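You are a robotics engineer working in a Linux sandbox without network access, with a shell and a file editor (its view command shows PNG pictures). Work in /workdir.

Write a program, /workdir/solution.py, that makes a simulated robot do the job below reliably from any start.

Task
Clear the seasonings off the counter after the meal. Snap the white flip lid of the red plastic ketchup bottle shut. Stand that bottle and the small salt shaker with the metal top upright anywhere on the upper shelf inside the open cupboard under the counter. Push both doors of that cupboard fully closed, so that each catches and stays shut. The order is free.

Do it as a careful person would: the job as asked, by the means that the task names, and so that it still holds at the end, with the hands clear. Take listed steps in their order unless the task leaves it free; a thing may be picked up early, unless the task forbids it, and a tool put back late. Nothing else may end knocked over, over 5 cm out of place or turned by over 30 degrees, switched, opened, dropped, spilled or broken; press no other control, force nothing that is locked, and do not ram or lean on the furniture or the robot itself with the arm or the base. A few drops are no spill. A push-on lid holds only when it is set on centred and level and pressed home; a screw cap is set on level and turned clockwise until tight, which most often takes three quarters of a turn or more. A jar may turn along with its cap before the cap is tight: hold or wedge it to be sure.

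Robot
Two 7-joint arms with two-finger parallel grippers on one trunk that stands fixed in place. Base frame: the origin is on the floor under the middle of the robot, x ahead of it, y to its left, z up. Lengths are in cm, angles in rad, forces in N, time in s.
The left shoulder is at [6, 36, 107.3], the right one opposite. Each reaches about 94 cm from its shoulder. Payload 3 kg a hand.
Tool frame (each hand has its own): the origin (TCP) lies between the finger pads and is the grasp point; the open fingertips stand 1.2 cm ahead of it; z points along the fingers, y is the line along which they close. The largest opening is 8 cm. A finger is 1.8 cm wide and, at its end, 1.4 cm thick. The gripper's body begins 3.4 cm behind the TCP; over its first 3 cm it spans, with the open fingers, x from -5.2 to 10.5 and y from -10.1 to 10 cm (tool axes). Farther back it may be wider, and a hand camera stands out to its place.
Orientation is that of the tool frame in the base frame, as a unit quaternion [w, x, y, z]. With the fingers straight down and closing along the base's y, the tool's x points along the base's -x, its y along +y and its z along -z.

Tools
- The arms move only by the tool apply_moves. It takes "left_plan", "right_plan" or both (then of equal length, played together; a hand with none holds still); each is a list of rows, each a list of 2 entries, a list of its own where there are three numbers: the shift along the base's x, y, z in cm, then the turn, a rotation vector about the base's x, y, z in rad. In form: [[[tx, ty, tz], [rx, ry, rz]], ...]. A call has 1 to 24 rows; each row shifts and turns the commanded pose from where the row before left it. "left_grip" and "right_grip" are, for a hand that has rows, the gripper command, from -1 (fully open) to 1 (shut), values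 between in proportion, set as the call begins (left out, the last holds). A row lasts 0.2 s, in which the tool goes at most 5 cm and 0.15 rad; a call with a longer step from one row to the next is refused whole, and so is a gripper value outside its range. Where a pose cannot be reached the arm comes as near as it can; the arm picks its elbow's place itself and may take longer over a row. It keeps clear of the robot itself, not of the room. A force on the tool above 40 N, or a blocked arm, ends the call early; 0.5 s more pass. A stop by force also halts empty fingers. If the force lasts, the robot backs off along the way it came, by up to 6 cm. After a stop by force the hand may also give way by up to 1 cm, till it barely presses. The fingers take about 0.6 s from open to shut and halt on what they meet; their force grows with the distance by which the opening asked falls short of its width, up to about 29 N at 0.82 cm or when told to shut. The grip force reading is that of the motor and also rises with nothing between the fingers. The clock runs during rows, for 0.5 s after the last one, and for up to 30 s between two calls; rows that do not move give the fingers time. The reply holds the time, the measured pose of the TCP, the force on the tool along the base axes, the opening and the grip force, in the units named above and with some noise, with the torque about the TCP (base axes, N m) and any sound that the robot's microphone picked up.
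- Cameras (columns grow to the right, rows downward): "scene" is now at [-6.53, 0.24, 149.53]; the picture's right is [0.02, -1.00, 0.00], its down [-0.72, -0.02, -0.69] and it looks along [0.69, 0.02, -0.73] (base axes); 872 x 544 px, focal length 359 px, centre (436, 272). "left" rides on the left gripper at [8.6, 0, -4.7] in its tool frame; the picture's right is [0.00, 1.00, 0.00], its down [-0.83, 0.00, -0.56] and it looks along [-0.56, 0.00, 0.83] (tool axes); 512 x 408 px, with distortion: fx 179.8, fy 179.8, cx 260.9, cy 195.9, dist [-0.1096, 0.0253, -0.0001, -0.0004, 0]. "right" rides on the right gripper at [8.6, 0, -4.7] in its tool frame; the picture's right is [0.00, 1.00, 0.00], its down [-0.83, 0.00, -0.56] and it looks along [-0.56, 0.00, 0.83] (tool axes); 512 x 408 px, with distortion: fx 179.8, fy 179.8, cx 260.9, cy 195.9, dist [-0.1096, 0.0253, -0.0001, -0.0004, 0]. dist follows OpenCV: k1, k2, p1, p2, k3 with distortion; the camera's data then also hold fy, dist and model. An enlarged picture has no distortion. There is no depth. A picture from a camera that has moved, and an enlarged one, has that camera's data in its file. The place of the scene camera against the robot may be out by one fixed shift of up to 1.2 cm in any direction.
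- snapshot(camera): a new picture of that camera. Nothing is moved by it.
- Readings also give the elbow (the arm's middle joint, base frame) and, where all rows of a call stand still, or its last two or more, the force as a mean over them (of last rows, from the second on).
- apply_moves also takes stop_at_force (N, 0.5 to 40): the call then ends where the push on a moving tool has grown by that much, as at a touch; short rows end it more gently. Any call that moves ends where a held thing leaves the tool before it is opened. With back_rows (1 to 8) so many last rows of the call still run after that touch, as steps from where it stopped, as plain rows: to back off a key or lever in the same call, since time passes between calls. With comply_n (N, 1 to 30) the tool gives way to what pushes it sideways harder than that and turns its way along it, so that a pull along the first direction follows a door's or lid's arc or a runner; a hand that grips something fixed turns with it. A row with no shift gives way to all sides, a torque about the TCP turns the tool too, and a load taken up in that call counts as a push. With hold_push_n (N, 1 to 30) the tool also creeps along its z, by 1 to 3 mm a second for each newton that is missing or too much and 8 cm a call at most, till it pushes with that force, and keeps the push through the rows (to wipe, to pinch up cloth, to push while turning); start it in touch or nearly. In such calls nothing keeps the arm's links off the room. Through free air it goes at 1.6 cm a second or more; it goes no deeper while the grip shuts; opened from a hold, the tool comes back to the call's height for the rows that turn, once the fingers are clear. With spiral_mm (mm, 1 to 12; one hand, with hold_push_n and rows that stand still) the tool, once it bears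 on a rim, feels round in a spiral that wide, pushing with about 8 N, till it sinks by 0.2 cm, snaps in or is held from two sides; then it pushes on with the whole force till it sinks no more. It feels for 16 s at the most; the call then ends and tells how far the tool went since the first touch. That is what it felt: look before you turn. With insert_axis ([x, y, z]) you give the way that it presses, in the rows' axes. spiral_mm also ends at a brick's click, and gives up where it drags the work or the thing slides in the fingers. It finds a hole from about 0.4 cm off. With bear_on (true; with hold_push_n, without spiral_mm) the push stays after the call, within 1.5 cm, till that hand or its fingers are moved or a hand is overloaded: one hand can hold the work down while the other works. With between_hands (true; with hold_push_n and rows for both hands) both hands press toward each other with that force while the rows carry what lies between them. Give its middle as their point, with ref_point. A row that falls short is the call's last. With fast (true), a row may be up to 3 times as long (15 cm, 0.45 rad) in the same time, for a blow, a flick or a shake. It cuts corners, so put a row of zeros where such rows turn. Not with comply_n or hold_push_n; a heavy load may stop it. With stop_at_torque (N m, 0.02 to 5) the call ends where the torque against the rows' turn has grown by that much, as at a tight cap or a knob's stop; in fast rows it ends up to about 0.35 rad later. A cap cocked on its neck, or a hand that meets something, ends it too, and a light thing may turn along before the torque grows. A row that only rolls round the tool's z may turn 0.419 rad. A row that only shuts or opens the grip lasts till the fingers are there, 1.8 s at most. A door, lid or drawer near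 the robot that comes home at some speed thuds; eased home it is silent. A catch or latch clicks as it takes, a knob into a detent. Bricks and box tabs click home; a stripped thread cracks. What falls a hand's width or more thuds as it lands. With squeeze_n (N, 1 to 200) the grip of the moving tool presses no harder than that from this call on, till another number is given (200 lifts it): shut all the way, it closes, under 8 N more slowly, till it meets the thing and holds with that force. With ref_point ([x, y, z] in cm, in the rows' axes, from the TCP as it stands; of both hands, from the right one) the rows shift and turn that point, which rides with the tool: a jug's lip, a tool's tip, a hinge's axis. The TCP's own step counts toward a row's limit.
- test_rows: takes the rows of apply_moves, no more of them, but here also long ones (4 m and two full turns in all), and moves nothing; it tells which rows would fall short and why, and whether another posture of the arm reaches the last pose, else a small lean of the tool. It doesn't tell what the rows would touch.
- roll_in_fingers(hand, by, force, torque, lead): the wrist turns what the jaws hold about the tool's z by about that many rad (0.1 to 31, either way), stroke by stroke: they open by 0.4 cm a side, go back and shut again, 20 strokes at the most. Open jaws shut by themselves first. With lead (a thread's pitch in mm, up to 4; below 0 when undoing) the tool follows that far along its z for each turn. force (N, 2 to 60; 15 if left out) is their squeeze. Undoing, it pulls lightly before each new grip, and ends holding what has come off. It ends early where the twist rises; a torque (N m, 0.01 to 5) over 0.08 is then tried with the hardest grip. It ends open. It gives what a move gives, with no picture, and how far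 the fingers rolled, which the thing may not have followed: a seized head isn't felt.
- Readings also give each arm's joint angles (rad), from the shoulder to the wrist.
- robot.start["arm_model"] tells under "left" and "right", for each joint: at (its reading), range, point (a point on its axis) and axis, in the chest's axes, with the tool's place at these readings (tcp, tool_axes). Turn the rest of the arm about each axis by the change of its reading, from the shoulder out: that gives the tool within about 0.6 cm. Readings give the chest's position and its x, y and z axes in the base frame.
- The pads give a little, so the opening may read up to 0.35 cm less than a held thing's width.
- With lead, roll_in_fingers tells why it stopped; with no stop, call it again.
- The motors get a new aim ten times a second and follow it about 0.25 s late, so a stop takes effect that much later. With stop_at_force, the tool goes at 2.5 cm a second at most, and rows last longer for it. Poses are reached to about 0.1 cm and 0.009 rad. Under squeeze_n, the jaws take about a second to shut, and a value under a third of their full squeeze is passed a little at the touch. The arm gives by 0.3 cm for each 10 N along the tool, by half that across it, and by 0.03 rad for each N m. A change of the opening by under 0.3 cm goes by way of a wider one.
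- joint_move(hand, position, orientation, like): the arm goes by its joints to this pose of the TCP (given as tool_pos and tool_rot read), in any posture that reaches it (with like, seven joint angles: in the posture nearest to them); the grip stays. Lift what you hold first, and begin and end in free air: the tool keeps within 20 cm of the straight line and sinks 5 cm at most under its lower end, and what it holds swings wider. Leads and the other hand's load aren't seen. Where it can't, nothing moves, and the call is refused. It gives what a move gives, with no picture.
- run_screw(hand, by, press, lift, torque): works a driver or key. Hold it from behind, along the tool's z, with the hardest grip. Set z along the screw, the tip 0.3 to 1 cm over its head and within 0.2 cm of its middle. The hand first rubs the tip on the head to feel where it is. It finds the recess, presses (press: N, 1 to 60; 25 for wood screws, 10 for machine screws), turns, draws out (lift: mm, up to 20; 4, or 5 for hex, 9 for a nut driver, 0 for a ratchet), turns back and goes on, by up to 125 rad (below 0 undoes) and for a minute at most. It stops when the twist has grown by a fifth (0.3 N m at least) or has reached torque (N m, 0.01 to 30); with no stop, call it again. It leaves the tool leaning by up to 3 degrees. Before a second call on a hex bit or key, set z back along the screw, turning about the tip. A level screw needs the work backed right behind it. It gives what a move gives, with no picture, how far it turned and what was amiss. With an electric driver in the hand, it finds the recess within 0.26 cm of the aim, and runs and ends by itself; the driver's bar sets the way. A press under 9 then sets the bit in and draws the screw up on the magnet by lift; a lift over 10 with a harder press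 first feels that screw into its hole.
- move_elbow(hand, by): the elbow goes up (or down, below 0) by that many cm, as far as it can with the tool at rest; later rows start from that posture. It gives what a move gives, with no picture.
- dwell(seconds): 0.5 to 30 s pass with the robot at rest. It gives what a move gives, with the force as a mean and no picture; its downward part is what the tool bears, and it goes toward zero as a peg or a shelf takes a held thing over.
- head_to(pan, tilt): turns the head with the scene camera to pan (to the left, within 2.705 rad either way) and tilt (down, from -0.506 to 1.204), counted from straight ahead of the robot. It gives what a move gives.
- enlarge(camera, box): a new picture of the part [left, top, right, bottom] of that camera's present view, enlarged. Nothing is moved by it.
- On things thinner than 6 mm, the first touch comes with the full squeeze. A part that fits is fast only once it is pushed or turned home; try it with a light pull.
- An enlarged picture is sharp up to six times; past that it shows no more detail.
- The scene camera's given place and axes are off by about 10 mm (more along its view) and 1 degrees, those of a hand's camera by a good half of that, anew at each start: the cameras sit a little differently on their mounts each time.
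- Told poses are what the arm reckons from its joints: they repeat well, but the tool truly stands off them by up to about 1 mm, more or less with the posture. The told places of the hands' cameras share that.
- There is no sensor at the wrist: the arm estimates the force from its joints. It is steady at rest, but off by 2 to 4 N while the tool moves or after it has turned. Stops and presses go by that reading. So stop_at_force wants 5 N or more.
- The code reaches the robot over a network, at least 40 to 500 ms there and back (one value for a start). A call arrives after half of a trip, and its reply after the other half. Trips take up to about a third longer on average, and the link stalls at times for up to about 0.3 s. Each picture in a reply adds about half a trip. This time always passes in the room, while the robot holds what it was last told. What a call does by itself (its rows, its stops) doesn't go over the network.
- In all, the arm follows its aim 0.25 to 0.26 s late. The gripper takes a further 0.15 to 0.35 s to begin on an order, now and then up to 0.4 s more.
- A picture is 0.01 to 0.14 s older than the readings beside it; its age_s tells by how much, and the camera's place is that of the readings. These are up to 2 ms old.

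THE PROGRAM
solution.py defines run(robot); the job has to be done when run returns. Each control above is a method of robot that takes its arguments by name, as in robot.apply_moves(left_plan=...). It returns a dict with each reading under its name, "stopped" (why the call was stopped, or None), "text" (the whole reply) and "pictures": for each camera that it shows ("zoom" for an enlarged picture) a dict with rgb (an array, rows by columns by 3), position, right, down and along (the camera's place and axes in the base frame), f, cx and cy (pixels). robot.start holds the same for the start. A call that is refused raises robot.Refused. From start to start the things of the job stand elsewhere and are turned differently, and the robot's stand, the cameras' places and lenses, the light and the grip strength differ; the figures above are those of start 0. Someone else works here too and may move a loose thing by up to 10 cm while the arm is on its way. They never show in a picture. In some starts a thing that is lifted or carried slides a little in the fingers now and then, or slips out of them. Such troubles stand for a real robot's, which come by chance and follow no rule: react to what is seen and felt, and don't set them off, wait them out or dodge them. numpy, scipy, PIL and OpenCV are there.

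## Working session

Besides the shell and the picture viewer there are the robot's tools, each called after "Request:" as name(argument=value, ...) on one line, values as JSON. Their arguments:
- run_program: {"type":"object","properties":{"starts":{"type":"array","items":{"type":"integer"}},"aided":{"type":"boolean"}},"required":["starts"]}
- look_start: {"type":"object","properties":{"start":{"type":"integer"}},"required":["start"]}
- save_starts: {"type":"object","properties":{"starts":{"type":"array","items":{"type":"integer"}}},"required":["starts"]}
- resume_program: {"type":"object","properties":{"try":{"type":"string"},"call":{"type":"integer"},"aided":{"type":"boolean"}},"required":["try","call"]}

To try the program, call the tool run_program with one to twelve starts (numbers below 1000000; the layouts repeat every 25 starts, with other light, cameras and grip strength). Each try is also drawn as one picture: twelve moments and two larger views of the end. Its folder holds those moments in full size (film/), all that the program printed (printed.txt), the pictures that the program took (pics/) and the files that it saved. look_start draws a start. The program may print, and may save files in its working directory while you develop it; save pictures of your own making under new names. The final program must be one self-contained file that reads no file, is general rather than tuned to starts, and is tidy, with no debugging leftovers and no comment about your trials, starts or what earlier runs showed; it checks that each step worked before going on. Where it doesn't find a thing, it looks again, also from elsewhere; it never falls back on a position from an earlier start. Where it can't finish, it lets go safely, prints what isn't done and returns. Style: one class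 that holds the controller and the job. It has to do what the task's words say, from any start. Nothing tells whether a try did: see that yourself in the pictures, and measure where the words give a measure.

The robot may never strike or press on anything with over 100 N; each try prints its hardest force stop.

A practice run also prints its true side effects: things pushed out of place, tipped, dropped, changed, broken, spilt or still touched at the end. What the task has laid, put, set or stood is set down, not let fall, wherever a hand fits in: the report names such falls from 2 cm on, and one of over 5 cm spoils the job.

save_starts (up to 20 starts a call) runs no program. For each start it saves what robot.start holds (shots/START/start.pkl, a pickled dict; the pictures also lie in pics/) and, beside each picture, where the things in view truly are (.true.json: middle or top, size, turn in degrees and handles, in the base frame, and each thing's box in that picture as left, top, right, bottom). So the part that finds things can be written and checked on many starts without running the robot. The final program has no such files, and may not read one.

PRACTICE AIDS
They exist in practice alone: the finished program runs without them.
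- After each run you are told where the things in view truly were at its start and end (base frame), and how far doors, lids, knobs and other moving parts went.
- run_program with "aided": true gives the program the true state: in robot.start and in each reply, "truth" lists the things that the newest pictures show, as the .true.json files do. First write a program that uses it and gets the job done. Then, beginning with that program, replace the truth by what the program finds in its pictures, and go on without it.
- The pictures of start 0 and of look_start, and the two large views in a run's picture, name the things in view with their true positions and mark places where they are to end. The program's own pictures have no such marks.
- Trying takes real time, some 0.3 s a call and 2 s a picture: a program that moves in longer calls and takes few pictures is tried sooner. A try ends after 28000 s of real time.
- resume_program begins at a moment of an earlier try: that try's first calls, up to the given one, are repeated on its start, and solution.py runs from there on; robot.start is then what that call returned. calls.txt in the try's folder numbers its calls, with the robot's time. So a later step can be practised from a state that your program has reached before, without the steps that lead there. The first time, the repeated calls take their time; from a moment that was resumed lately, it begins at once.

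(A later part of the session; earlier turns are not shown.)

```bash
cd /workdir; ls; wc -l src/*.py dev/*.py; cat src/00_head.py src/10_arm.py
```

```text
dev
pics
runs
shots
solution.py
src
start0
     9 src/00_head.py
   375 src/10_arm.py
   113 src/20_kitchen.py
   203 src/30_vision.py
   471 src/40_job.py
    40 dev/aided.py
    94 dev/cam.py
    27 dev/col.py
    62 dev/exp.py
    47 dev/kin.py
    11 dev/kin0.py
     7 dev/mont.py
    13 dev/mont2.py
    18 dev/p1.py
    19 dev/p2.py
    15 dev/p3.py
    14 dev/sim.py
    22 dev/t1.py
    29 dev/t2.py
    38 dev/t3.py
    26 dev/t4.py
    19 dev/t5.py
    41 dev/t6.py
     9 dev/tab.py
    20 dev/truth.py
     8 dev/v1.py
  1750 total
import math
from types import SimpleNamespace

import cv2
import numpy as np
from scipy import ndimage
from scipy.optimize import least_squares
from scipy.spatial.transform import Rotation

# ------------------------------------------------------------------ the robot
HANDS = ("left", "right")
SHOULDER = {"left": np.array([6.0, 36.0, 107.3]), "right": np.array([6.0, -36.0, 107.3])}
MIRROR = {"left": np.array([-1.0, 1, -1, 1, -1, 1, -1]), "right": np.ones(7)}
LOW = np.array([-2.862, -1.727, -2.862, 0.105, -2.862, -0.575, -3.647])
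HIGH = np.array([2.862, 1.727, 2.862, 3.036, 2.862, 3.124, 2.076])
LINKS = np.array([[0, 0, 0], [0, 0, 0], [0, 0, 31.6], [8.25, 0, 0], [-8.25, 0, 38.4], [0, 0, 0],
                  [-8.8, 0, 10.7], [0, 0, 10.0]])
STRAIGHT = math.atan2(8.25, 31.6) + math.atan2(8.25, 38.4)      # elbow angle of the stretched arm
LIMIT_GAP, ELBOW_GAP = 0.08, 0.16                               # kept from the stops and from STRAIGHT
CAMERA_AT = np.array([8.6, 0.0, -4.7])
CAMERA_AXES = np.array([[0, 1, 0], [-0.828, 0, -0.5607], [-0.5607, 0, 0.828]]).T
UP = np.array([0.0, 0.0, 1.0])
SWING = np.array([75, 75, 45, 55, 25, 28, 11.0])                # cm that the hand may go per rad of each joint
FAR = 8.0                                                       # distances beyond this are all the same
ROOMY, TIGHT = 4.0, 1.0                                         # clearance that is ample, and the least allowed

# Balls that cover the right arm (the left is its mirror image): link, x, y, z, radius.
ARM_BALLS = np.array([
    (0, 0, -3, 0, 6.6), (0, 0, -7.5, 0, 5.8), (0, 0, -1, -9, 6.2), (0, 0, 0, -16, 6.5), (0, 0, 0, -26, 9),
    (1, 0, 3, 0, 6.6), (1, 0, 7.5, 0, 5.8), (1, 0, 3, 7, 6.2), (1, 0, 0.5, 13, 6), (1, 0, 0, 19, 6),
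    (2, 1, 0.5, -8, 6), (2, 4.5, 2.5, -3.5, 6), (2, 8.25, 3, 0, 5.9), (2, 8.25, 6, 0, 5.4),
    (3, 0, -3, 0, 5.9), (3, 0, -6, 0, 5.4), (3, -4.5, -2.5, 4.5, 6), (3, -8.25, 0, 10, 6),
    (4, 0, 0, -23.5, 5.9), (4, 0, 2, -19, 5.2), (4, 0, 5.5, -15, 4.2), (4, 0, 7.7, -10.5, 3.8),
    (4, 0, 8.3, -5.5, 4.2), (4, 0, 8, 0, 5.1), (4, 0, 3.5, 0, 5.1),
    (5, 0, -0.5, 0, 5.1), (5, -4.4, 0, -1, 5), (5, -8.8, 0, -3.8, 4.9), (5, -8.8, 0, 1.5, 4.8),
    (6, 0, 0, -3.9, 5)])
TRUNK_END, FOREARM, WRIST = 10, 18, 23                          # where these parts begin in ARM_BALLS
# Balls that cover the gripper's body and camera, in the tool frame: x, y, z, radius.
HAND_BALLS = np.array([(0, y, z, 2.2) for y in (-8.1, -4.9, -1.6, 1.6, 4.9, 8.1) for z in (-5.4, -8.6)]
                      + [(-4, 0, -5.4, 1.9), (-4, 0, -7.3, 1.9), (9.1, 0, -6.5, 2), (5.5, 0, -7.9, 1.3),
                         (0, 7.2, -12.3, 2.5), (0, -7.2, -12.3, 2.5)])


def finger_balls(gap):
    return np.array([(0, side * (gap / 2 + y), z, r) for side in (-1, 1)
                     for y, z, r in ((0.7, 0.25, 1.0), (1.4, -2.0, 1.25))])


def finger_outline(gap):
    """Balls that cover all that the hand's camera sees of the fingers."""
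    return np.array([(0, side * (gap / 2 + y), z, r) for side in (-1, 1)
                     for y, z, r in ((0.6, 0.4, 1.45), (0.9, -0.7, 1.5), (1.5, -1.8, 1.55), (1.3, -2.9, 1.7))])


def turn(angle, i, j):
    """Rotation matrices that turn axis i toward axis j."""
    angle = np.asarray(angle, float)
    m = np.zeros(angle.shape + (3, 3))
    m[..., 3 - i - j, 3 - i - j] = 1
    m[..., i, i] = m[..., j, j] = np.cos(angle)
    m[..., j, i] = np.sin(angle)
    m[..., i, j] = -m[..., j, i]
    return m


def rot_y(angle):
    return turn(angle, 2, 0)


def rot_z(angle):
    return turn(angle, 0, 1)


def unit(v):
    return v / np.linalg.norm(v, axis=-1, keepdims=True)


def wrap(angle):
    return (angle + np.pi) % (2 * np.pi) - np.pi


def heading(angle):
    return np.stack([np.cos(angle), np.sin(angle), np.zeros_like(angle)], -1)


def bearing(v):
    return np.arctan2(v[..., 1], v[..., 0])


def grid(*axes):
    """All combinations of the given values, one flat array for each."""
    return [a.ravel() for a in np.meshgrid(*axes, indexing="ij")]


def tool_axes(azimuth, pitch, roll):
    """Fingers toward azimuth and down by pitch; roll 0 has the camera below, pi above."""
    return rot_z(azimuth) @ rot_y(np.pi / 2 + pitch) @ rot_z(roll)


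def link_frames(hand, q):
    """Origins and axes of the seven links and the tool, for rows of joint angles."""
    q = np.atleast_2d(q) * MIRROR[hand]
    origin, axes = np.tile(SHOULDER[hand], (len(q), 1)), np.tile(np.eye(3), (len(q), 1, 1))
    origins, frames = [], []
    for j, link in enumerate(LINKS):
        origin = origin + axes @ link
        if j < 7:
            axes = axes @ (rot_y(q[:, j]) if j % 2 else rot_z(q[:, j]))
        origins.append(origin)
        frames.append(axes)
    return np.stack(origins, 1), np.stack(frames, 1)


def tool_poses(hand, q):
    origins, frames = link_frames(hand, q)
    return origins[:, 7], frames[:, 7]


def within_limits(q):
    inside = np.all((q >= LOW + LIMIT_GAP) & (q <= HIGH - LIMIT_GAP), -1)
    return inside & (q[..., 3] >= STRAIGHT + ELBOW_GAP)


def postures(hand, pos, axes, samples=32):
    """Joint angles that reach the tool poses, and the index of the pose that each one reaches."""
    pose = np.repeat(np.arange(len(pos)), samples)
    q7 = np.tile(np.linspace(LOW[6] + 0.15, HIGH[6] - 0.15, samples), len(pos)) * MIRROR[hand][6]
    link6 = axes[pose] @ rot_z(-q7)
    back = SHOULDER[hand] - (pos[pose] - 20.7 * link6[:, :, 2] + 8.8 * link6[:, :, 0])
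    upper, lower = np.linalg.norm(LINKS[2] + LINKS[3]), np.linalg.norm(LINKS[4])
    bend = ((back ** 2).sum(1) - upper ** 2 - lower ** 2) / (2 * upper * lower)
    near = np.abs(bend) < 1
    pose, q7, link6, back = pose[near], q7[near], link6[near], back[near]
    q4 = np.arccos(bend[near]) + STRAIGHT
    in4 = -LINKS[4] - rot_y(-q4) @ (LINKS[2] + LINKS[3])
    in6 = np.einsum("nji,nj->ni", link6, back)
    sine = -in6[:, 1] / in4[:, 0]
    first = np.arcsin(np.clip(sine, -1, 1))
    middle, found, reached = (LOW + HIGH) / 2, [], []
    for q5 in (first, np.pi - first):
        q6 = np.arctan2(in4[:, 0] * np.cos(q5), in4[:, 2]) - np.arctan2(in6[:, 0], in6[:, 2])
        link3 = link6 @ rot_y(-q6) @ rot_z(-q5) @ rot_y(-q4)
        for s in (1, -1):
            q1 = np.arctan2(s * link3[:, 1, 2], s * link3[:, 0, 2])
            q2 = s * np.arccos(np.clip(link3[:, 2, 2], -1, 1))
            q3 = np.arctan2(s * link3[:, 2, 1], -s * link3[:, 2, 0])
            q = wrap(np.stack([q1, q2, q3, q4, q5, q6, q7], 1) * MIRROR[hand] - middle) + middle
            good = (np.abs(sine) < 1) & within_limits(q) & (np.abs(q[:, 2]) < 2.2)
            found.append(q[good])
            reached.append(pose[good])
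    return np.vstack(found), np.concatenate(reached)


def jacobian(hand, origins, frames):
    axis = np.stack([frames[:, j, :, 1 if j % 2 else 2] for j in range(7)], 1) * MIRROR[hand][:, None]
    return np.concatenate([np.cross(axis, origins[:, 7:] - origins[:, :7]), axis], 2).transpose(0, 2, 1)


def converge(hand, q, pos, axes):
    """The joint angles nearest to the rows of q that reach the poses, and which of them do."""
    weight = np.array([1, 1, 1, 30, 30, 30.0])
    for _ in range(6):
        origins, frames = link_frames(hand, q)
        twist = Rotation.from_matrix(axes @ frames[:, 7].transpose(0, 2, 1)).as_rotvec()
        error = np.hstack([pos - origins[:, 7], twist]) * weight
        if np.abs(error).max() < 0.01:
            break
        jac = jacobian(hand, origins, frames) * weight[:, None]
        step = jac.transpose(0, 2, 1) @ np.linalg.solve(jac @ jac.transpose(0, 2, 1) + 0.05 * np.eye(6),
                                                        error[..., None])
        q = q + np.clip(step[..., 0], -0.25, 0.25)
    return q, (np.abs(error).max(1) < 0.1) & within_limits(q)


def upright(hand, q, up):
    """The posture near q in which the tool-frame direction up points upward."""
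    for _ in range(8):
        origins, frames = link_frames(hand, q)
        now = frames[0, 7] @ up
        if now[2] > 0.9999:
            break
        jac = np.cross(jacobian(hand, origins, frames)[0, 3:].T, now).T
        q = q + np.clip(jac.T @ np.linalg.solve(jac @ jac.T + 1e-3 * np.eye(3), UP - now), -0.4, 0.4)
    return q


def arm_balls(hand, q, tool_balls):
    """Centres (postures by balls by 3) and radii of the balls of the arm and of those on its tool."""
    origins, frames = link_frames(hand, q)
    link = ARM_BALLS[:, 0].astype(int)
    local = ARM_BALLS[:, 1:4] * [1, MIRROR[hand][0], 1]
    arm = origins[:, link] + np.einsum("nbij,bj->nbi", frames[:, link], local)
    tool = origins[:, 7:] + tool_balls[:, :3] @ frames[:, 7].transpose(0, 2, 1)
    return np.concatenate([arm, tool], 1).astype(np.float32), np.r_[ARM_BALLS[:, 4], tool_balls[:, 3]]


def block(frame, xs, ys, zs, pad=0.0):
    """An obstacle (centre, half sizes, yaw, padding) from its spans in a frame (x, y, yaw)."""
    centre = rot_z(frame[2]) @ [np.mean(xs), np.mean(ys), np.mean(zs)] + [frame[0], frame[1], 0]
    return [*centre, np.ptp(xs) / 2, np.ptp(ys) / 2, np.ptp(zs) / 2, frame[2], pad]


OWN_BLOCKS = [block((0, 0, 0), *spans) for spans in (
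    ((-20, 16.9), (-49, 49), (70, 74)), ((-8, 8), (-8, 8), (0, 70)),
    ((-18, -12), (-3, 3), (74, 145)), ((-22, -3), (-9, 9), (142, 162)))]


def distance_to(blocks, centres, radii):
    """The least distance, FAR at most, between the blocks and each row of balls."""
    least = np.full(len(centres), FAR, np.float32)
    if not len(centres) or not len(blocks):
        return least
    blocks, radii = np.asarray(blocks, np.float32), np.asarray(radii, np.float32)

    def gaps(b, points):
        x, y = points[..., 0] - b[..., 0], points[..., 1] - b[..., 1]
        cos, sin = np.cos(b[..., 6]), np.sin(b[..., 6])
        u, v = np.abs(cos * x + sin * y) - b[..., 3], np.abs(cos * y - sin * x) - b[..., 4]
        w = np.abs(points[..., 2] - b[..., 2]) - b[..., 5]
        outside = np.sqrt(np.maximum(u, 0) ** 2 + np.maximum(v, 0) ** 2 + np.maximum(w, 0) ** 2)
        return outside + np.minimum(np.maximum(np.maximum(u, v), w), 0) - b[..., 7]

    for start in range(0, len(centres), 256):
        part = centres[start:start + 256]
        middle = (part.max(0) + part.min(0)) / 2
        spread = np.linalg.norm(part - middle, axis=2).max(0) + radii
        near, ball = np.nonzero(gaps(blocks[:, None], middle) - spread < FAR)
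        if len(near):
            least[start:start + 256] = np.minimum((gaps(blocks[near], part[:, ball]) - radii[ball]).min(1), FAR)
    return least


def self_distance(centres, radii):
    """The least distance of the wrist and tool from the same arm's lower links and forearm."""
    def between(a, b):
        apart = np.linalg.norm(centres[:, a, None] - centres[:, None, b], axis=3)
        return (apart - radii[a, None] - radii[None, b]).min((1, 2))

    tool = slice(len(ARM_BALLS), None)
    return np.minimum(between(slice(WRIST, None), slice(0, TRUNK_END)), between(tool, slice(FOREARM, WRIST)) + 2)


def clearance(hand, q, blocks, tool_balls):
    """How far the arm stays from the blocks and from itself in each posture."""
    q = np.atleast_2d(q)
    result = np.zeros(len(q))
    for start in range(0, len(q), 1024):
        centres, radii = arm_balls(hand, q[start:start + 1024], tool_balls)
        result[start:start + 1024] = np.minimum(distance_to(blocks, centres[:, 5:], radii[5:]),
                                                self_distance(centres, radii))
    return result


def tool_clearance(pos, axes, blocks, tool_balls):
    """How far the balls on the tool stay from the blocks in each pose."""
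    centres = pos[:, None] + tool_balls[:, :3] @ axes.transpose(0, 2, 1)
    return distance_to(blocks, centres.astype(np.float32), tool_balls[:, 3])


def find_route(hand, start, goal, blocks, tool_balls, rng, up=None, margin=3.5, effort=700):
    """Postures from start to goal between which the joints may run straight (RRT-Connect), or None.

    With up, that tool-frame direction is kept pointing upward."""
    ends = np.array([start, goal])
    at_ends = clearance(hand, ends, blocks, tool_balls) - 0.2

    def passable(a, b):
        q = np.linspace(a, b, int(np.abs(b - a) @ SWING / 2.5) + 2)
        away = np.linalg.norm(q[:, None] - ends, axis=2)
        needed = np.minimum(margin, (at_ends + 6 * np.maximum(away - 0.15, 0)).min(1))
        if up is not None:
            lean = np.arccos(np.clip(tool_poses(hand, q)[1][:, 2] @ up, -1, 1))
            if lean.max() > 0.12 + lean[[0, -1]].max():
                return False
        return bool(np.all(clearance(hand, q, blocks, tool_balls) >= needed))

    def grow(tree, target):
        nodes, parents = tree
        i = int(np.argmin(((np.array(nodes) - target) ** 2).sum(1)))
        for _ in range(12):
            left = np.linalg.norm(target - nodes[i])
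            q = target if left < 0.4 else nodes[i] + (target - nodes[i]) * 0.4 / left
            if up is not None and left >= 0.4:
                q = upright(hand, q, up)
            if np.linalg.norm(target - q) > left - 0.05 and q is not target:
                break
            if not (q is target or within_limits(q)) or not passable(nodes[i], q):
                break
            nodes.append(q)
            parents.append(i)
            i = len(nodes) - 1
            if q is target:
                return i, True
        return i, False

    def trace(tree, i):
        return [] if i < 0 else trace(tree, tree[1][i]) + [tree[0][i]]

    if passable(start, goal):
        return [start, goal]
    trees = ([start], [-1]), ([goal], [-1])
    for n in range(effort):
        mine, other = trees[n % 2], trees[1 - n % 2]
        centre = mine[0][rng.integers(len(mine[0]))] if n % 4 < 2 else start + rng.random() * (goal - start)
        target = np.clip(centre + rng.normal(0, 0.25 + 0.6 * rng.random(), 7), LOW + 0.15, HIGH - 0.15)
        i, _ = grow(mine, target if up is None else np.clip(upright(hand, target, up), LOW + 0.15, HIGH - 0.15))
        j, joined = grow(other, mine[0][i])
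        if joined:
            route = trace(mine, i) + trace(other, j)[-2::-1]
            route = route[::-1] if n % 2 else route
            break
    else:
        return None
    for _ in range(40):                                         # cut corners
        i, j = np.sort(rng.integers(len(route) - 1, size=2))
        a, b = (route[k] + rng.random() * (route[k + 1] - route[k]) for k in (i, j))
        if i < j and passable(a, b):
            route = route[:i + 1] + [a, b] + route[j + 1:]
    kept = [0]
    while kept[-1] < len(route) - 1:
        i = kept[-1]
        kept.append(next(j for j in range(len(route) - 1, i, -1) if j == i + 1 or passable(route[i], route[j])))
    return [route[i] for i in kept]


def strain(q):
    """How near the postures are to a joint's stop or to the stretched arm, from 0 (far) to 1."""
    spare = np.minimum(np.minimum(q - LOW, HIGH - q).min(-1) / 0.4, (q[..., 3] - STRAIGHT) / 0.5)
    return 1 - np.minimum(spare, 1)


def strokes(hand, plan, least, keep=400):
    """Ways to lead the tool through the poses of a plan's candidates, best first.

    The plan holds pos and axes (candidates by steps), the blocks and the tool's balls for each step (scenes),
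    the step that is hardest to reach (key) and a bonus for each candidate."""
    pos, scenes, key = plan.pos, plan.scenes, plan.key
    axes = np.broadcast_to(plan.axes, pos.shape + (3,))
    index = np.flatnonzero((np.linalg.norm(pos - SHOULDER[hand], axis=2).max(1) < 94.5) & (plan.bonus > -FAR))
    room = np.full(len(pos), ROOMY)
    for step, scene in enumerate(scenes):
        room[index] = np.minimum(room[index], tool_clearance(pos[index, step], axes[index, step], *scene))
        index = index[room[index] > least]
    q, reached = postures(hand, pos[index, key], axes[index, key], 20)
    index = index[reached]
    room = np.minimum(room[index], clearance(hand, q, *scenes[key]))
    order = np.argsort(-(room - strain(q) + plan.bonus[index]))
    order = order[room[order] > least]
    seen, rank = {}, np.zeros(len(order))
    for n, i in enumerate(index[order]):
        rank[n] = seen[i] = seen.get(i, -1) + 1
    order = order[np.argsort(np.arange(len(order)) * (1 + rank), kind="stable")[:keep]]
    index, room, way = index[order], room[order], np.repeat(q[order, None], len(scenes), 1)
    for step in [*range(key + 1, len(scenes)), *range(key - 1, -1, -1)]:
        if len(index):
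            before = way[:, step + (1 if step < key else -1)]
            q, good = converge(hand, before, pos[index, step], axes[index, step])
            way[:, step], room = q, np.minimum(room, clearance(hand, q, *scenes[step]))
            good &= (np.abs(q - before).max(1) < 0.7) & (room > least)
            index, room, way = index[good], room[good], way[good]
    merit = room - strain(way).max(1) + plan.bonus[index]
    order = np.argsort(-merit)
    index = index[order]
    return SimpleNamespace(index=index, pos=pos[index], axes=axes[index], q=way[order], room=room[order],
                           merit=merit[order])


def search(hand, make_plan, low, high, rng, count=2500):
    """The best strokes among the plans made from random choices between low and high, refined round the best."""
    choices, kept = rng.uniform(low, high, (count, len(low))), []
    for least, spread in ((-2.0, 0.07), (-0.5, 0.03), (TIGHT, 0.0)):
        ways = strokes(hand, make_plan(*choices.T), least)
        ways.choice = choices[ways.index]
        kept.append(picked(ways, ways.room > TIGHT))
        if not len(ways.q) or np.sum(kept[-1].merit > ROOMY - 0.7) > 40:
            break
        choices = ways.choice[rng.integers(min(len(ways.q), 50), size=count // 4)]
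        choices = np.clip(choices + spread * np.subtract(high, low) * rng.normal(size=choices.shape), low, high)
    ways = SimpleNamespace(**{key: np.concatenate([getattr(part, key) for part in kept]) for key in vars(ways)})
    return picked(ways, np.argsort(-ways.merit))


def picked(ways, which):
    return SimpleNamespace(**{key: values[which] for key, values in vars(ways).items()})
```

```bash
cd /workdir; cat src/20_kitchen.py src/30_vision.py
```

```text
# ------------------------------------------------------------------ the kitchen and the things
# Kitchen frame: on the floor midway between the cupboard's hinges, x into the cupboard, y to the left.
COUNTER, COUNTER_EDGE, SHELF, SHELF_EDGE, INSIDE = 91.4, -4.1, 52.3, 3.5, 43.7
HINGE, DOOR_WIDTH, DOOR_THICK, DOOR_FOOT, DOOR_TOP = 45.55, 45.4, 1.9, 15.0, 87.3
DOORS = {"left door": 1, "right door": -1}
FURNITURE = (((COUNTER_EDGE, 80), (-200, 100), (88.1, COUNTER)), ((2, 12), (-45, 45), (85.5, 88.1)),
             ((SHELF_EDGE, 80), (-45, 45), (0, SHELF)), ((2, 80), (INSIDE, 100), (0, 88)),
             ((2, 80), (-200, -INSIDE), (0, 88)), ((-4.5, 2), (-200, -50), (0, 88)),
             ((52, 80), (-200, 100), (COUNTER, 220)), ((35, 80), (-200, 100), (145, 220)),
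             ((-200, 80), (110, 130), (0, 220)))

# For each thing: where the pads take it, what they measure there, and balls (height, radius) that cover it.
THINGS = {
    "bottle": SimpleNamespace(height=20.6, radius=4.1, grip_at=18.6, gaps=(3.0, 4.8),
                              pitches=(-0.2, 0.75),
                              balls=((4.1, 4.3), (8, 4.3), (12, 4.3), (16, 2.8))),
    "shaker": SimpleNamespace(height=8.8, radius=2.1, grip_at=6.6, gaps=(2.8, 4.6),
                              pitches=(0.25, 1.2),
                              balls=((2, 2.3), (5, 2.3)))}
CAP_RADIUS, LID_PIVOT, LID_THICK, LID_OPEN = 2.05, 19.7, 0.9, math.radians(100)
PITCH_STEP = 0.06
OPEN_HAND = np.vstack([HAND_BALLS, finger_balls(8.0)])
SHUT_HAND = np.vstack([HAND_BALLS, finger_balls(0.0)])
# Points round the shut fingers from their tips backward; the first four are the corners of the tips.
FINGER_POINTS = np.array([(0.9 * x, (1.4 + max(0.0, 0.4 - z) / 2) * y, z) for z in np.arange(1.2, -3, -0.3)
                          for x, y in ((1, 1), (1, -1), (-1, 1), (-1, -1), (1, 0), (-1, 0), (0, 1), (0, -1))])


def placed(frame, points):
    """Points given in a frame (x, y, yaw), in the base frame."""
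    return np.asarray(points, float) @ rot_z(frame[2]).T + [frame[0], frame[1], 0]


def within(frame, points):
    """Points given in the base frame, in a frame (x, y, yaw)."""
    return (np.asarray(points, float) - [frame[0], frame[1], 0]) @ rot_z(frame[2])


def door_frame(kitchen, side, angle):
    """The frame on a door's hinge whose x is the way that the door is pushed shut."""
    return (*placed(kitchen, [0, side * HINGE, 0])[:2], kitchen[2] - side * angle)


def door_blocks(kitchen, side, angle, pad=0.0):
    frame = door_frame(kitchen, side, angle)
    return [block(frame, (0, DOOR_THICK), (0, -side * DOOR_WIDTH), (DOOR_FOOT, DOOR_TOP), pad),
            block(frame, (-4.6, 0), (-side * 41.3, -side * 43.9), (68, 82.5), pad)]


def thing_blocks(name, foot, yaw=None, lid=0.0):
    """Blocks that cover a standing thing; a bottle's yaw is the bearing of its lid's hinge."""
    def post(radius, low, high, frame=(foot[0], foot[1], 0)):
        return [block((frame[0], frame[1], turned), (-0.7 * radius, 0.7 * radius), (-0.7 * radius, 0.7 * radius),
                      (foot[2] + low, foot[2] + high - 0.2 * radius), 0.2 * radius) for turned in (0, np.pi / 4)]

    if name == "shaker":
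        return post(2.1, 0, 6.5) + post(1.7, 6.5, 8.8)
    blocks = post(CAP_RADIUS, 15, 20.6)
    if yaw is None:
        return blocks + post(4.1, 0, 15.5) + (post(4.0, 19, 24) if lid else [])
    frame = (foot[0], foot[1], yaw)
    blocks.append(block(frame, (-1, 1), (-2.6, 2.6), (foot[2], foot[2] + 14), 1.5))
    return blocks + ([block(frame, (2.2, 3.0), (-1.4, 1.4), (foot[2] + 20, foot[2] + 23.3), 0.6)] if lid else [])


def loaded_hand(name, axes):
    """The balls of a hand that holds the thing upright with these tool axes."""
    kind = THINGS[name]
    load = [(*(axes[2] * (height - kind.grip_at)), radius) for height, radius in kind.balls]
    return np.vstack([HAND_BALLS, finger_balls(4.0), load])


def grip_style(pitch, flip):
    """A whole number for the way a hand holds a thing: its pitch in steps, and whether the camera is above."""
    return 2 * np.round(pitch / PITCH_STEP).astype(int) + (flip > 0.5)


def style_axes(azimuth, style):
    return tool_axes(azimuth, style // 2 * PITCH_STEP, style % 2 * np.pi)


def leading_point(axes, toward):
    """The place on the shut fingers' tips, from the TCP, that leads when they move in a direction."""
    corners = FINGER_POINTS[:4] @ axes.transpose(0, 2, 1)
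    ahead = corners @ toward
    weight = np.exp((ahead - ahead.max(1, keepdims=True)) / 0.3)
    point = (corners * weight[..., None]).sum(1) / weight.sum(1, keepdims=True)
    return point + np.outer(ahead.max(1) - point @ toward, toward)


def on_lid(foot, yaw, angle, axes, off=0.0, reach=2.6):
    """TCP places at which the shut fingers stand off the back of the lid when it is open by angle."""
    back = heading(np.float64(yaw))
    along, out = UP * math.sin(angle) - back * math.cos(angle), back * math.sin(angle) + UP * math.cos(angle)
    tcp = along * reach - leading_point(axes, -out)
    points = tcp[:, None] + FINGER_POINTS @ axes.transpose(0, 2, 1)
    beyond = np.hypot(points @ along - 2.0, points @ np.cross(along, out)) - CAP_RADIUS
    sunk = (-(points @ out) - 3 * np.maximum(beyond, 0)).max(1)
    return foot + back * 2.0 + UP * LID_PIVOT + tcp + np.outer(sunk + LID_THICK + off, out)


def on_door(kitchen, side, angle, radius, height, axes, inner, off=0.0):
    """TCP places at which the shut fingers stand off a door's outer or inner face."""
    frame = door_frame(kitchen, side, angle)
    sign = -1 if inner else 1
    toward = sign * heading(np.float64(frame[2]))
    spot = placed(frame, np.stack([np.full(len(radius), DOOR_THICK * inner), -side * radius, height], 1))
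    tcp = spot - leading_point(axes, toward)
    x, y, z = np.moveaxis(within(frame, tcp[:, None] + FINGER_POINTS @ axes.transpose(0, 2, 1)), 2, 0)
    beyond = np.maximum(np.maximum(-side * y - DOOR_WIDTH, z - DOOR_TOP), 0)
    return tcp - np.outer((sign * (x - DOOR_THICK * inner) - 3 * beyond).max(1) + off, toward)


# ------------------------------------------------------------------ pictures
def make_view(camera, picture, balls):
    """A picture with its camera's data; balls (x, y, z, radius) cover the parts of the robot that may hide things."""
    u, _, vt = np.linalg.svd(np.array([picture["right"], picture["down"], picture["along"]], float).T)
    rgb = np.ascontiguousarray(picture["rgb"][..., :3])
    view = SimpleNamespace(camera=camera, rgb=rgb, told=(np.array(picture["position"], float), u @ vt), f=picture["f"],
                           centre=np.array([picture["cx"], picture["cy"]]), bend=list(picture.get("dist", (0, 0)))[:2],
                           size=np.array(rgb.shape[1::-1]), made={})
    view.pos, view.axes = view.told
    rows, columns = np.mgrid[2:rgb.shape[0] + 2:4, 2:rgb.shape[1] + 2:4]
    ways = rays(view, np.stack([columns, rows], -1))
    toward = balls[:, :3] - view.pos
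    outside = (toward ** 2).sum(1) - balls[:, 3] ** 2
    hidden = (ways @ toward[outside > 4].T > np.sqrt(outside[outside > 4])).any(2)
    if camera in HANDS:
        hidden |= ways @ view.axes[:, 1] > 0.8 * (ways @ view.axes[:, 2])
    view.clear = cv2.resize(1 - hidden.astype(np.float32), None, fx=4, fy=4)[:rgb.shape[0], :rgb.shape[1]]
    return view


def remount(view, fault):
    """Corrects the place of a view's camera by a shift and a turn in the camera's own axes."""
    pos, axes = view.told
    view.pos, view.axes = pos + axes @ fault[:3], axes @ Rotation.from_rotvec(fault[3:]).as_matrix()


def project(view, points):
    """The pixels of points; those behind the camera land far outside the picture."""
    local = (np.asarray(points, np.float32) - view.pos.astype(np.float32)) @ view.axes.astype(np.float32)
    flat = local[..., :2] / np.maximum(local[..., 2:], 1e-2)
    if any(view.bend):
        r2 = np.minimum((flat ** 2).sum(-1, keepdims=True), 9)
        flat = flat * (1 + r2 * (view.bend[0] + view.bend[1] * r2))
    return (flat * view.f + view.centre).astype(np.float32)


def rays(view, pixels):
    flat = bent = (np.asarray(pixels, float) - view.centre) / view.f
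    for _ in range(20 if any(view.bend) else 0):
        r2 = (flat ** 2).sum(-1, keepdims=True)
        flat = (flat + bent / (1 + r2 * (view.bend[0] + view.bend[1] * r2))) / 2
    return unit(np.concatenate([flat, np.ones(flat.shape[:-1] + (1,))], -1)) @ view.axes.T


def on_level(view, points, level):
    """Where the lines of sight through the points meet a level plane."""
    way = points - view.pos
    return view.pos + way * ((level - view.pos[2]) / np.minimum(way[..., 2:], -1e-3))


def sample(image, pixels):
    """The image's values at any array of pixels; zero outside."""
    flat = np.clip(pixels.reshape(-1, 2), -9, 9999).astype(np.float32)
    padded = np.resize(flat, (len(flat) // 1024 + 1, 1024, 2))
    values = cv2.remap(image, padded, None, cv2.INTER_LINEAR, borderMode=cv2.BORDER_CONSTANT)
    return values.reshape((-1,) + image.shape[2:])[:len(flat)].reshape(pixels.shape[:-1] + image.shape[2:])


def layer(view, make, *options):
    """An image derived from a view, made once."""
    if (make, options) not in view.made:
        view.made[make, options] = make(view, *options)
    return view.made[make, options]


def tones(view, blur):
    """Brightness and two colour axes on a log scale, so that steps in them do not depend on the light."""
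    red, green, blue = np.log(cv2.GaussianBlur(view.rgb.astype(np.float32), (0, 0), blur) + 12).transpose(2, 0, 1)
    return np.dstack([(red + green + blue) / 3, red - green, (red + green) / 2 - blue])


def slopes(view, blur):
    """The structure tensor (xx, xy, yy) of the tones, scaled to the height of a step."""
    across, down = (cv2.Sobel(layer(view, tones, blur), cv2.CV_32F, *order) * (np.hypot(blur, 0.8) * 2.5 / 8)
                    for order in ((1, 0), (0, 1)))
    return np.dstack([(across * across).sum(2), (across * down).sum(2), (down * down).sum(2)])


def edge_nearness(view, width):
    """For twelve directions, how near each pixel is to an edge that runs that way, less what is usual there."""
    xx, xy, yy = cv2.GaussianBlur(layer(view, slopes, 1.0), (0, 0), 1.0).transpose(2, 0, 1)
    strength, normal = np.sqrt(np.hypot(xx - yy, 2 * xy)), np.arctan2(2 * xy, xx - yy) / 2
    edges = cv2.Canny(*((1000 * strength * f(normal)).astype(np.int16) for f in (np.cos, np.sin)), 60, 110, L2gradient=True)
    maps = []
    for direction in np.arange(12) * np.pi / 12:
        along = (edges > 0) & (np.abs(np.cos(normal - direction)) < 0.2)
        near = np.exp(-0.5 * (cv2.distanceTransform(np.uint8(~along), cv2.DIST_L2, 3) / width) ** 2)
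        maps.append((near - cv2.blur(near, (int(12 * width) | 1,) * 2)) * view.clear)
    return np.stack(maps)


def near_edges(view, points, tangents):
    """A tolerant measure of how well the picture shows edges through the points along the tangents."""
    maps = layer(view, edge_nearness, view.f * (0.014 if view.camera in HANDS else 0.016))
    pixels = project(view, points)
    way = project(view, points + tangents) - pixels
    direction = np.round(np.arctan2(way[..., 1], way[..., 0]) * 12 / np.pi).astype(int) % 12
    index = np.clip(pixels, 0, view.size - 1).astype(int)
    return maps[direction, index[..., 1], index[..., 0]] * np.all(np.abs(pixels - index) < 1, -1)


def on_edges(view, points, tangents, blur):
    """How clearly (0 to 1) the picture shows edges exactly through the points along the tangents."""
    pixels = project(view, points)
    way = project(view, points + 0.2 * tangents) - pixels
    x, y = np.moveaxis(way / (np.linalg.norm(way, axis=-1, keepdims=True) + 1e-6), -1, 0)
    xx, xy, yy = np.moveaxis(sample(layer(view, slopes, blur), pixels), -1, 0)
    across, along = (np.sqrt(np.maximum(v, 0)) for v in (xx * y * y - 2 * xy * x * y + yy * x * x,
                                                       xx * x * x + 2 * xy * x * y + yy * y * y))
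    step = np.maximum(across - 1.5 * along, 0)
    return step / (step + 0.2) * sample(view.clear, pixels)


def climb(rate, start, spread, rng, rounds=8, count=160):
    """The values near start that rate best, and their rating (cross-entropy search)."""
    best, spread = np.array(start, float), np.array(spread, float)
    for _ in range(rounds):
        trials = best + spread * np.vstack([np.zeros(len(best)), rng.normal(size=(count, len(best)))])
        ratings = rate(trials)
        order = np.argsort(-ratings)
        best, spread = trials[order[0]], 0.4 * spread + 0.5 * trials[order[:count // 10]].std(0)
    return best, ratings[order[0]]


# ------------------------------------------------------------------ seeing the cupboard
def in_frames(frames, points):
    """Points (or rows of them) given in many frames (rows of x, y, yaw), in the base frame."""
    return points @ rot_z(frames[:, 2]).transpose(0, 2, 1) + frames[:, None] * [1, 1, 0]


def under_counter(view, frames, points):
    """Whether the counter hides the points (one row for each kitchen frame)."""
    inward = heading(frames[:, 2])[:, None]
    depths = [((on_level(view, points, level) - frames[:, None]) * inward).sum(2) for level in (COUNTER, 88.1)]
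    return (np.maximum(*depths) > COUNTER_EDGE - 0.3) | (view.pos[2] < COUNTER) & False


def rate_counter_edge(views, frames, measure, span=90):
    along = np.arange(-span, span + 1, 3.0)
    points = in_frames(frames, np.stack([np.full(len(along), COUNTER_EDGE), along, np.full(len(along), COUNTER)], 1))
    return sum(measure(view, points, heading(frames[:, 2] + np.pi / 2)[:, None]).sum(1) for view in views)


def rate_door(views, frames, side, angles, measure, depths):
    """How well the views show a door's top, free and bottom edges, taken at these depths behind its face."""
    out, up = np.arange(3, DOOR_WIDTH, 3.0), np.arange(DOOR_FOOT + 3, DOOR_TOP, 6.0)
    outline = np.array([(-side * r, DOOR_TOP, 1, 0, 0) for r in out] + [(-side * r, DOOR_FOOT, 1, 0, 1) for r in out[::3]]
                       + [(-side * DOOR_WIDTH, z, 0, 1, 0) for z in up])
    doors = np.c_[in_frames(frames, np.array([[0, side * HINGE, 0]]))[:, 0, :2], frames[:, 2] - side * angles]
    tangents = in_frames(doors * [0, 0, 1], np.c_[np.zeros(len(outline)), outline[:, 2:4]])
    total = np.zeros(len(frames))
    for depth in depths:
        points = in_frames(doors, np.c_[np.full(len(outline), depth), outline[:, :2]])
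        for view in views:
            shown = ~under_counter(view, frames, points)
            if len(depths) > 1:
                facing = (((view.pos - points[:, 0]) * heading(doors[:, 2])).sum(1) > 0) == (depth > 0)
                end_on = ((view.pos - points[:, -1]) * tangents[:, 0]).sum(1) * side < 0
                shown &= facing[:, None] | (outline[:, 1] == DOOR_TOP) | (end_on[:, None] & (outline[:, 3] == 1))
            total += (measure(view, points, tangents) * shown).sum(1)
    return total


def find_cupboard(views, rng):
    """A rough kitchen frame, the doors' angles, and how well they fit, from any views of them."""
    def rate(rows):
        return (rate_counter_edge(views, rows[:, :3], near_edges)
                + sum(rate_door(views, rows[:, :3], side, rows[:, column], near_edges, [1.0])
                      for column, side in ((3, 1), (4, -1))))

    yaws, distances = np.radians(np.arange(-120, 121, 1.5)), np.arange(25, 125, 1.5)
    yaw, distance = grid(yaws, distances)
    lines = np.c_[heading(yaw)[:, :2] * distance[:, None], yaw]
    rating = rate_counter_edge(views, lines, near_edges).reshape(len(yaws), -1)
    peaks = np.flatnonzero(rating == ndimage.maximum_filter(rating, 5))
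    found = []
    for line in lines[peaks[np.argsort(-rating.flat[peaks])[:5]]]:
        shifts, angles = np.arange(-80, 81, 2.0), np.radians(np.arange(3, 109, 3))
        frames = line + np.outer(shifts, heading(line[2] + np.pi / 2))
        left, right = (rate_door(views, np.repeat(frames, len(angles), 0), side, np.tile(angles, len(shifts)),
                                 near_edges, [1.0]).reshape(len(shifts), -1) for side in (1, -1))
        i = np.argmax(left.max(1) + right.max(1))
        start = [*frames[i], angles[left[i].argmax()], angles[right[i].argmax()]]
        found.append(climb(rate, start, [1, 1, 0.015, 0.03, 0.03], rng, 5))
    found.sort(key=lambda pair: -pair[1])
    return found


def fit_cupboard(views, start, spread, rng):
    """The kitchen frame and the doors' angles near start that fit the views' edges exactly."""
    for blur, scale in ((2.5, 1.0), (1.0, 0.35)):
        def measure(view, points, tangents, blur=blur):
            return on_edges(view, points, tangents, blur)

        def rate(rows, measure=measure):
            return (rate_counter_edge(views, rows[:, :3], measure)
                    + sum(rate_door(views, rows[:, :3], side, rows[:, column], measure, [0, DOOR_THICK])
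                          for column, side in ((3, 1), (4, -1))))

        start, rating = climb(rate, start, np.multiply(spread, scale), rng, 8, 300)
    return start, rating
```

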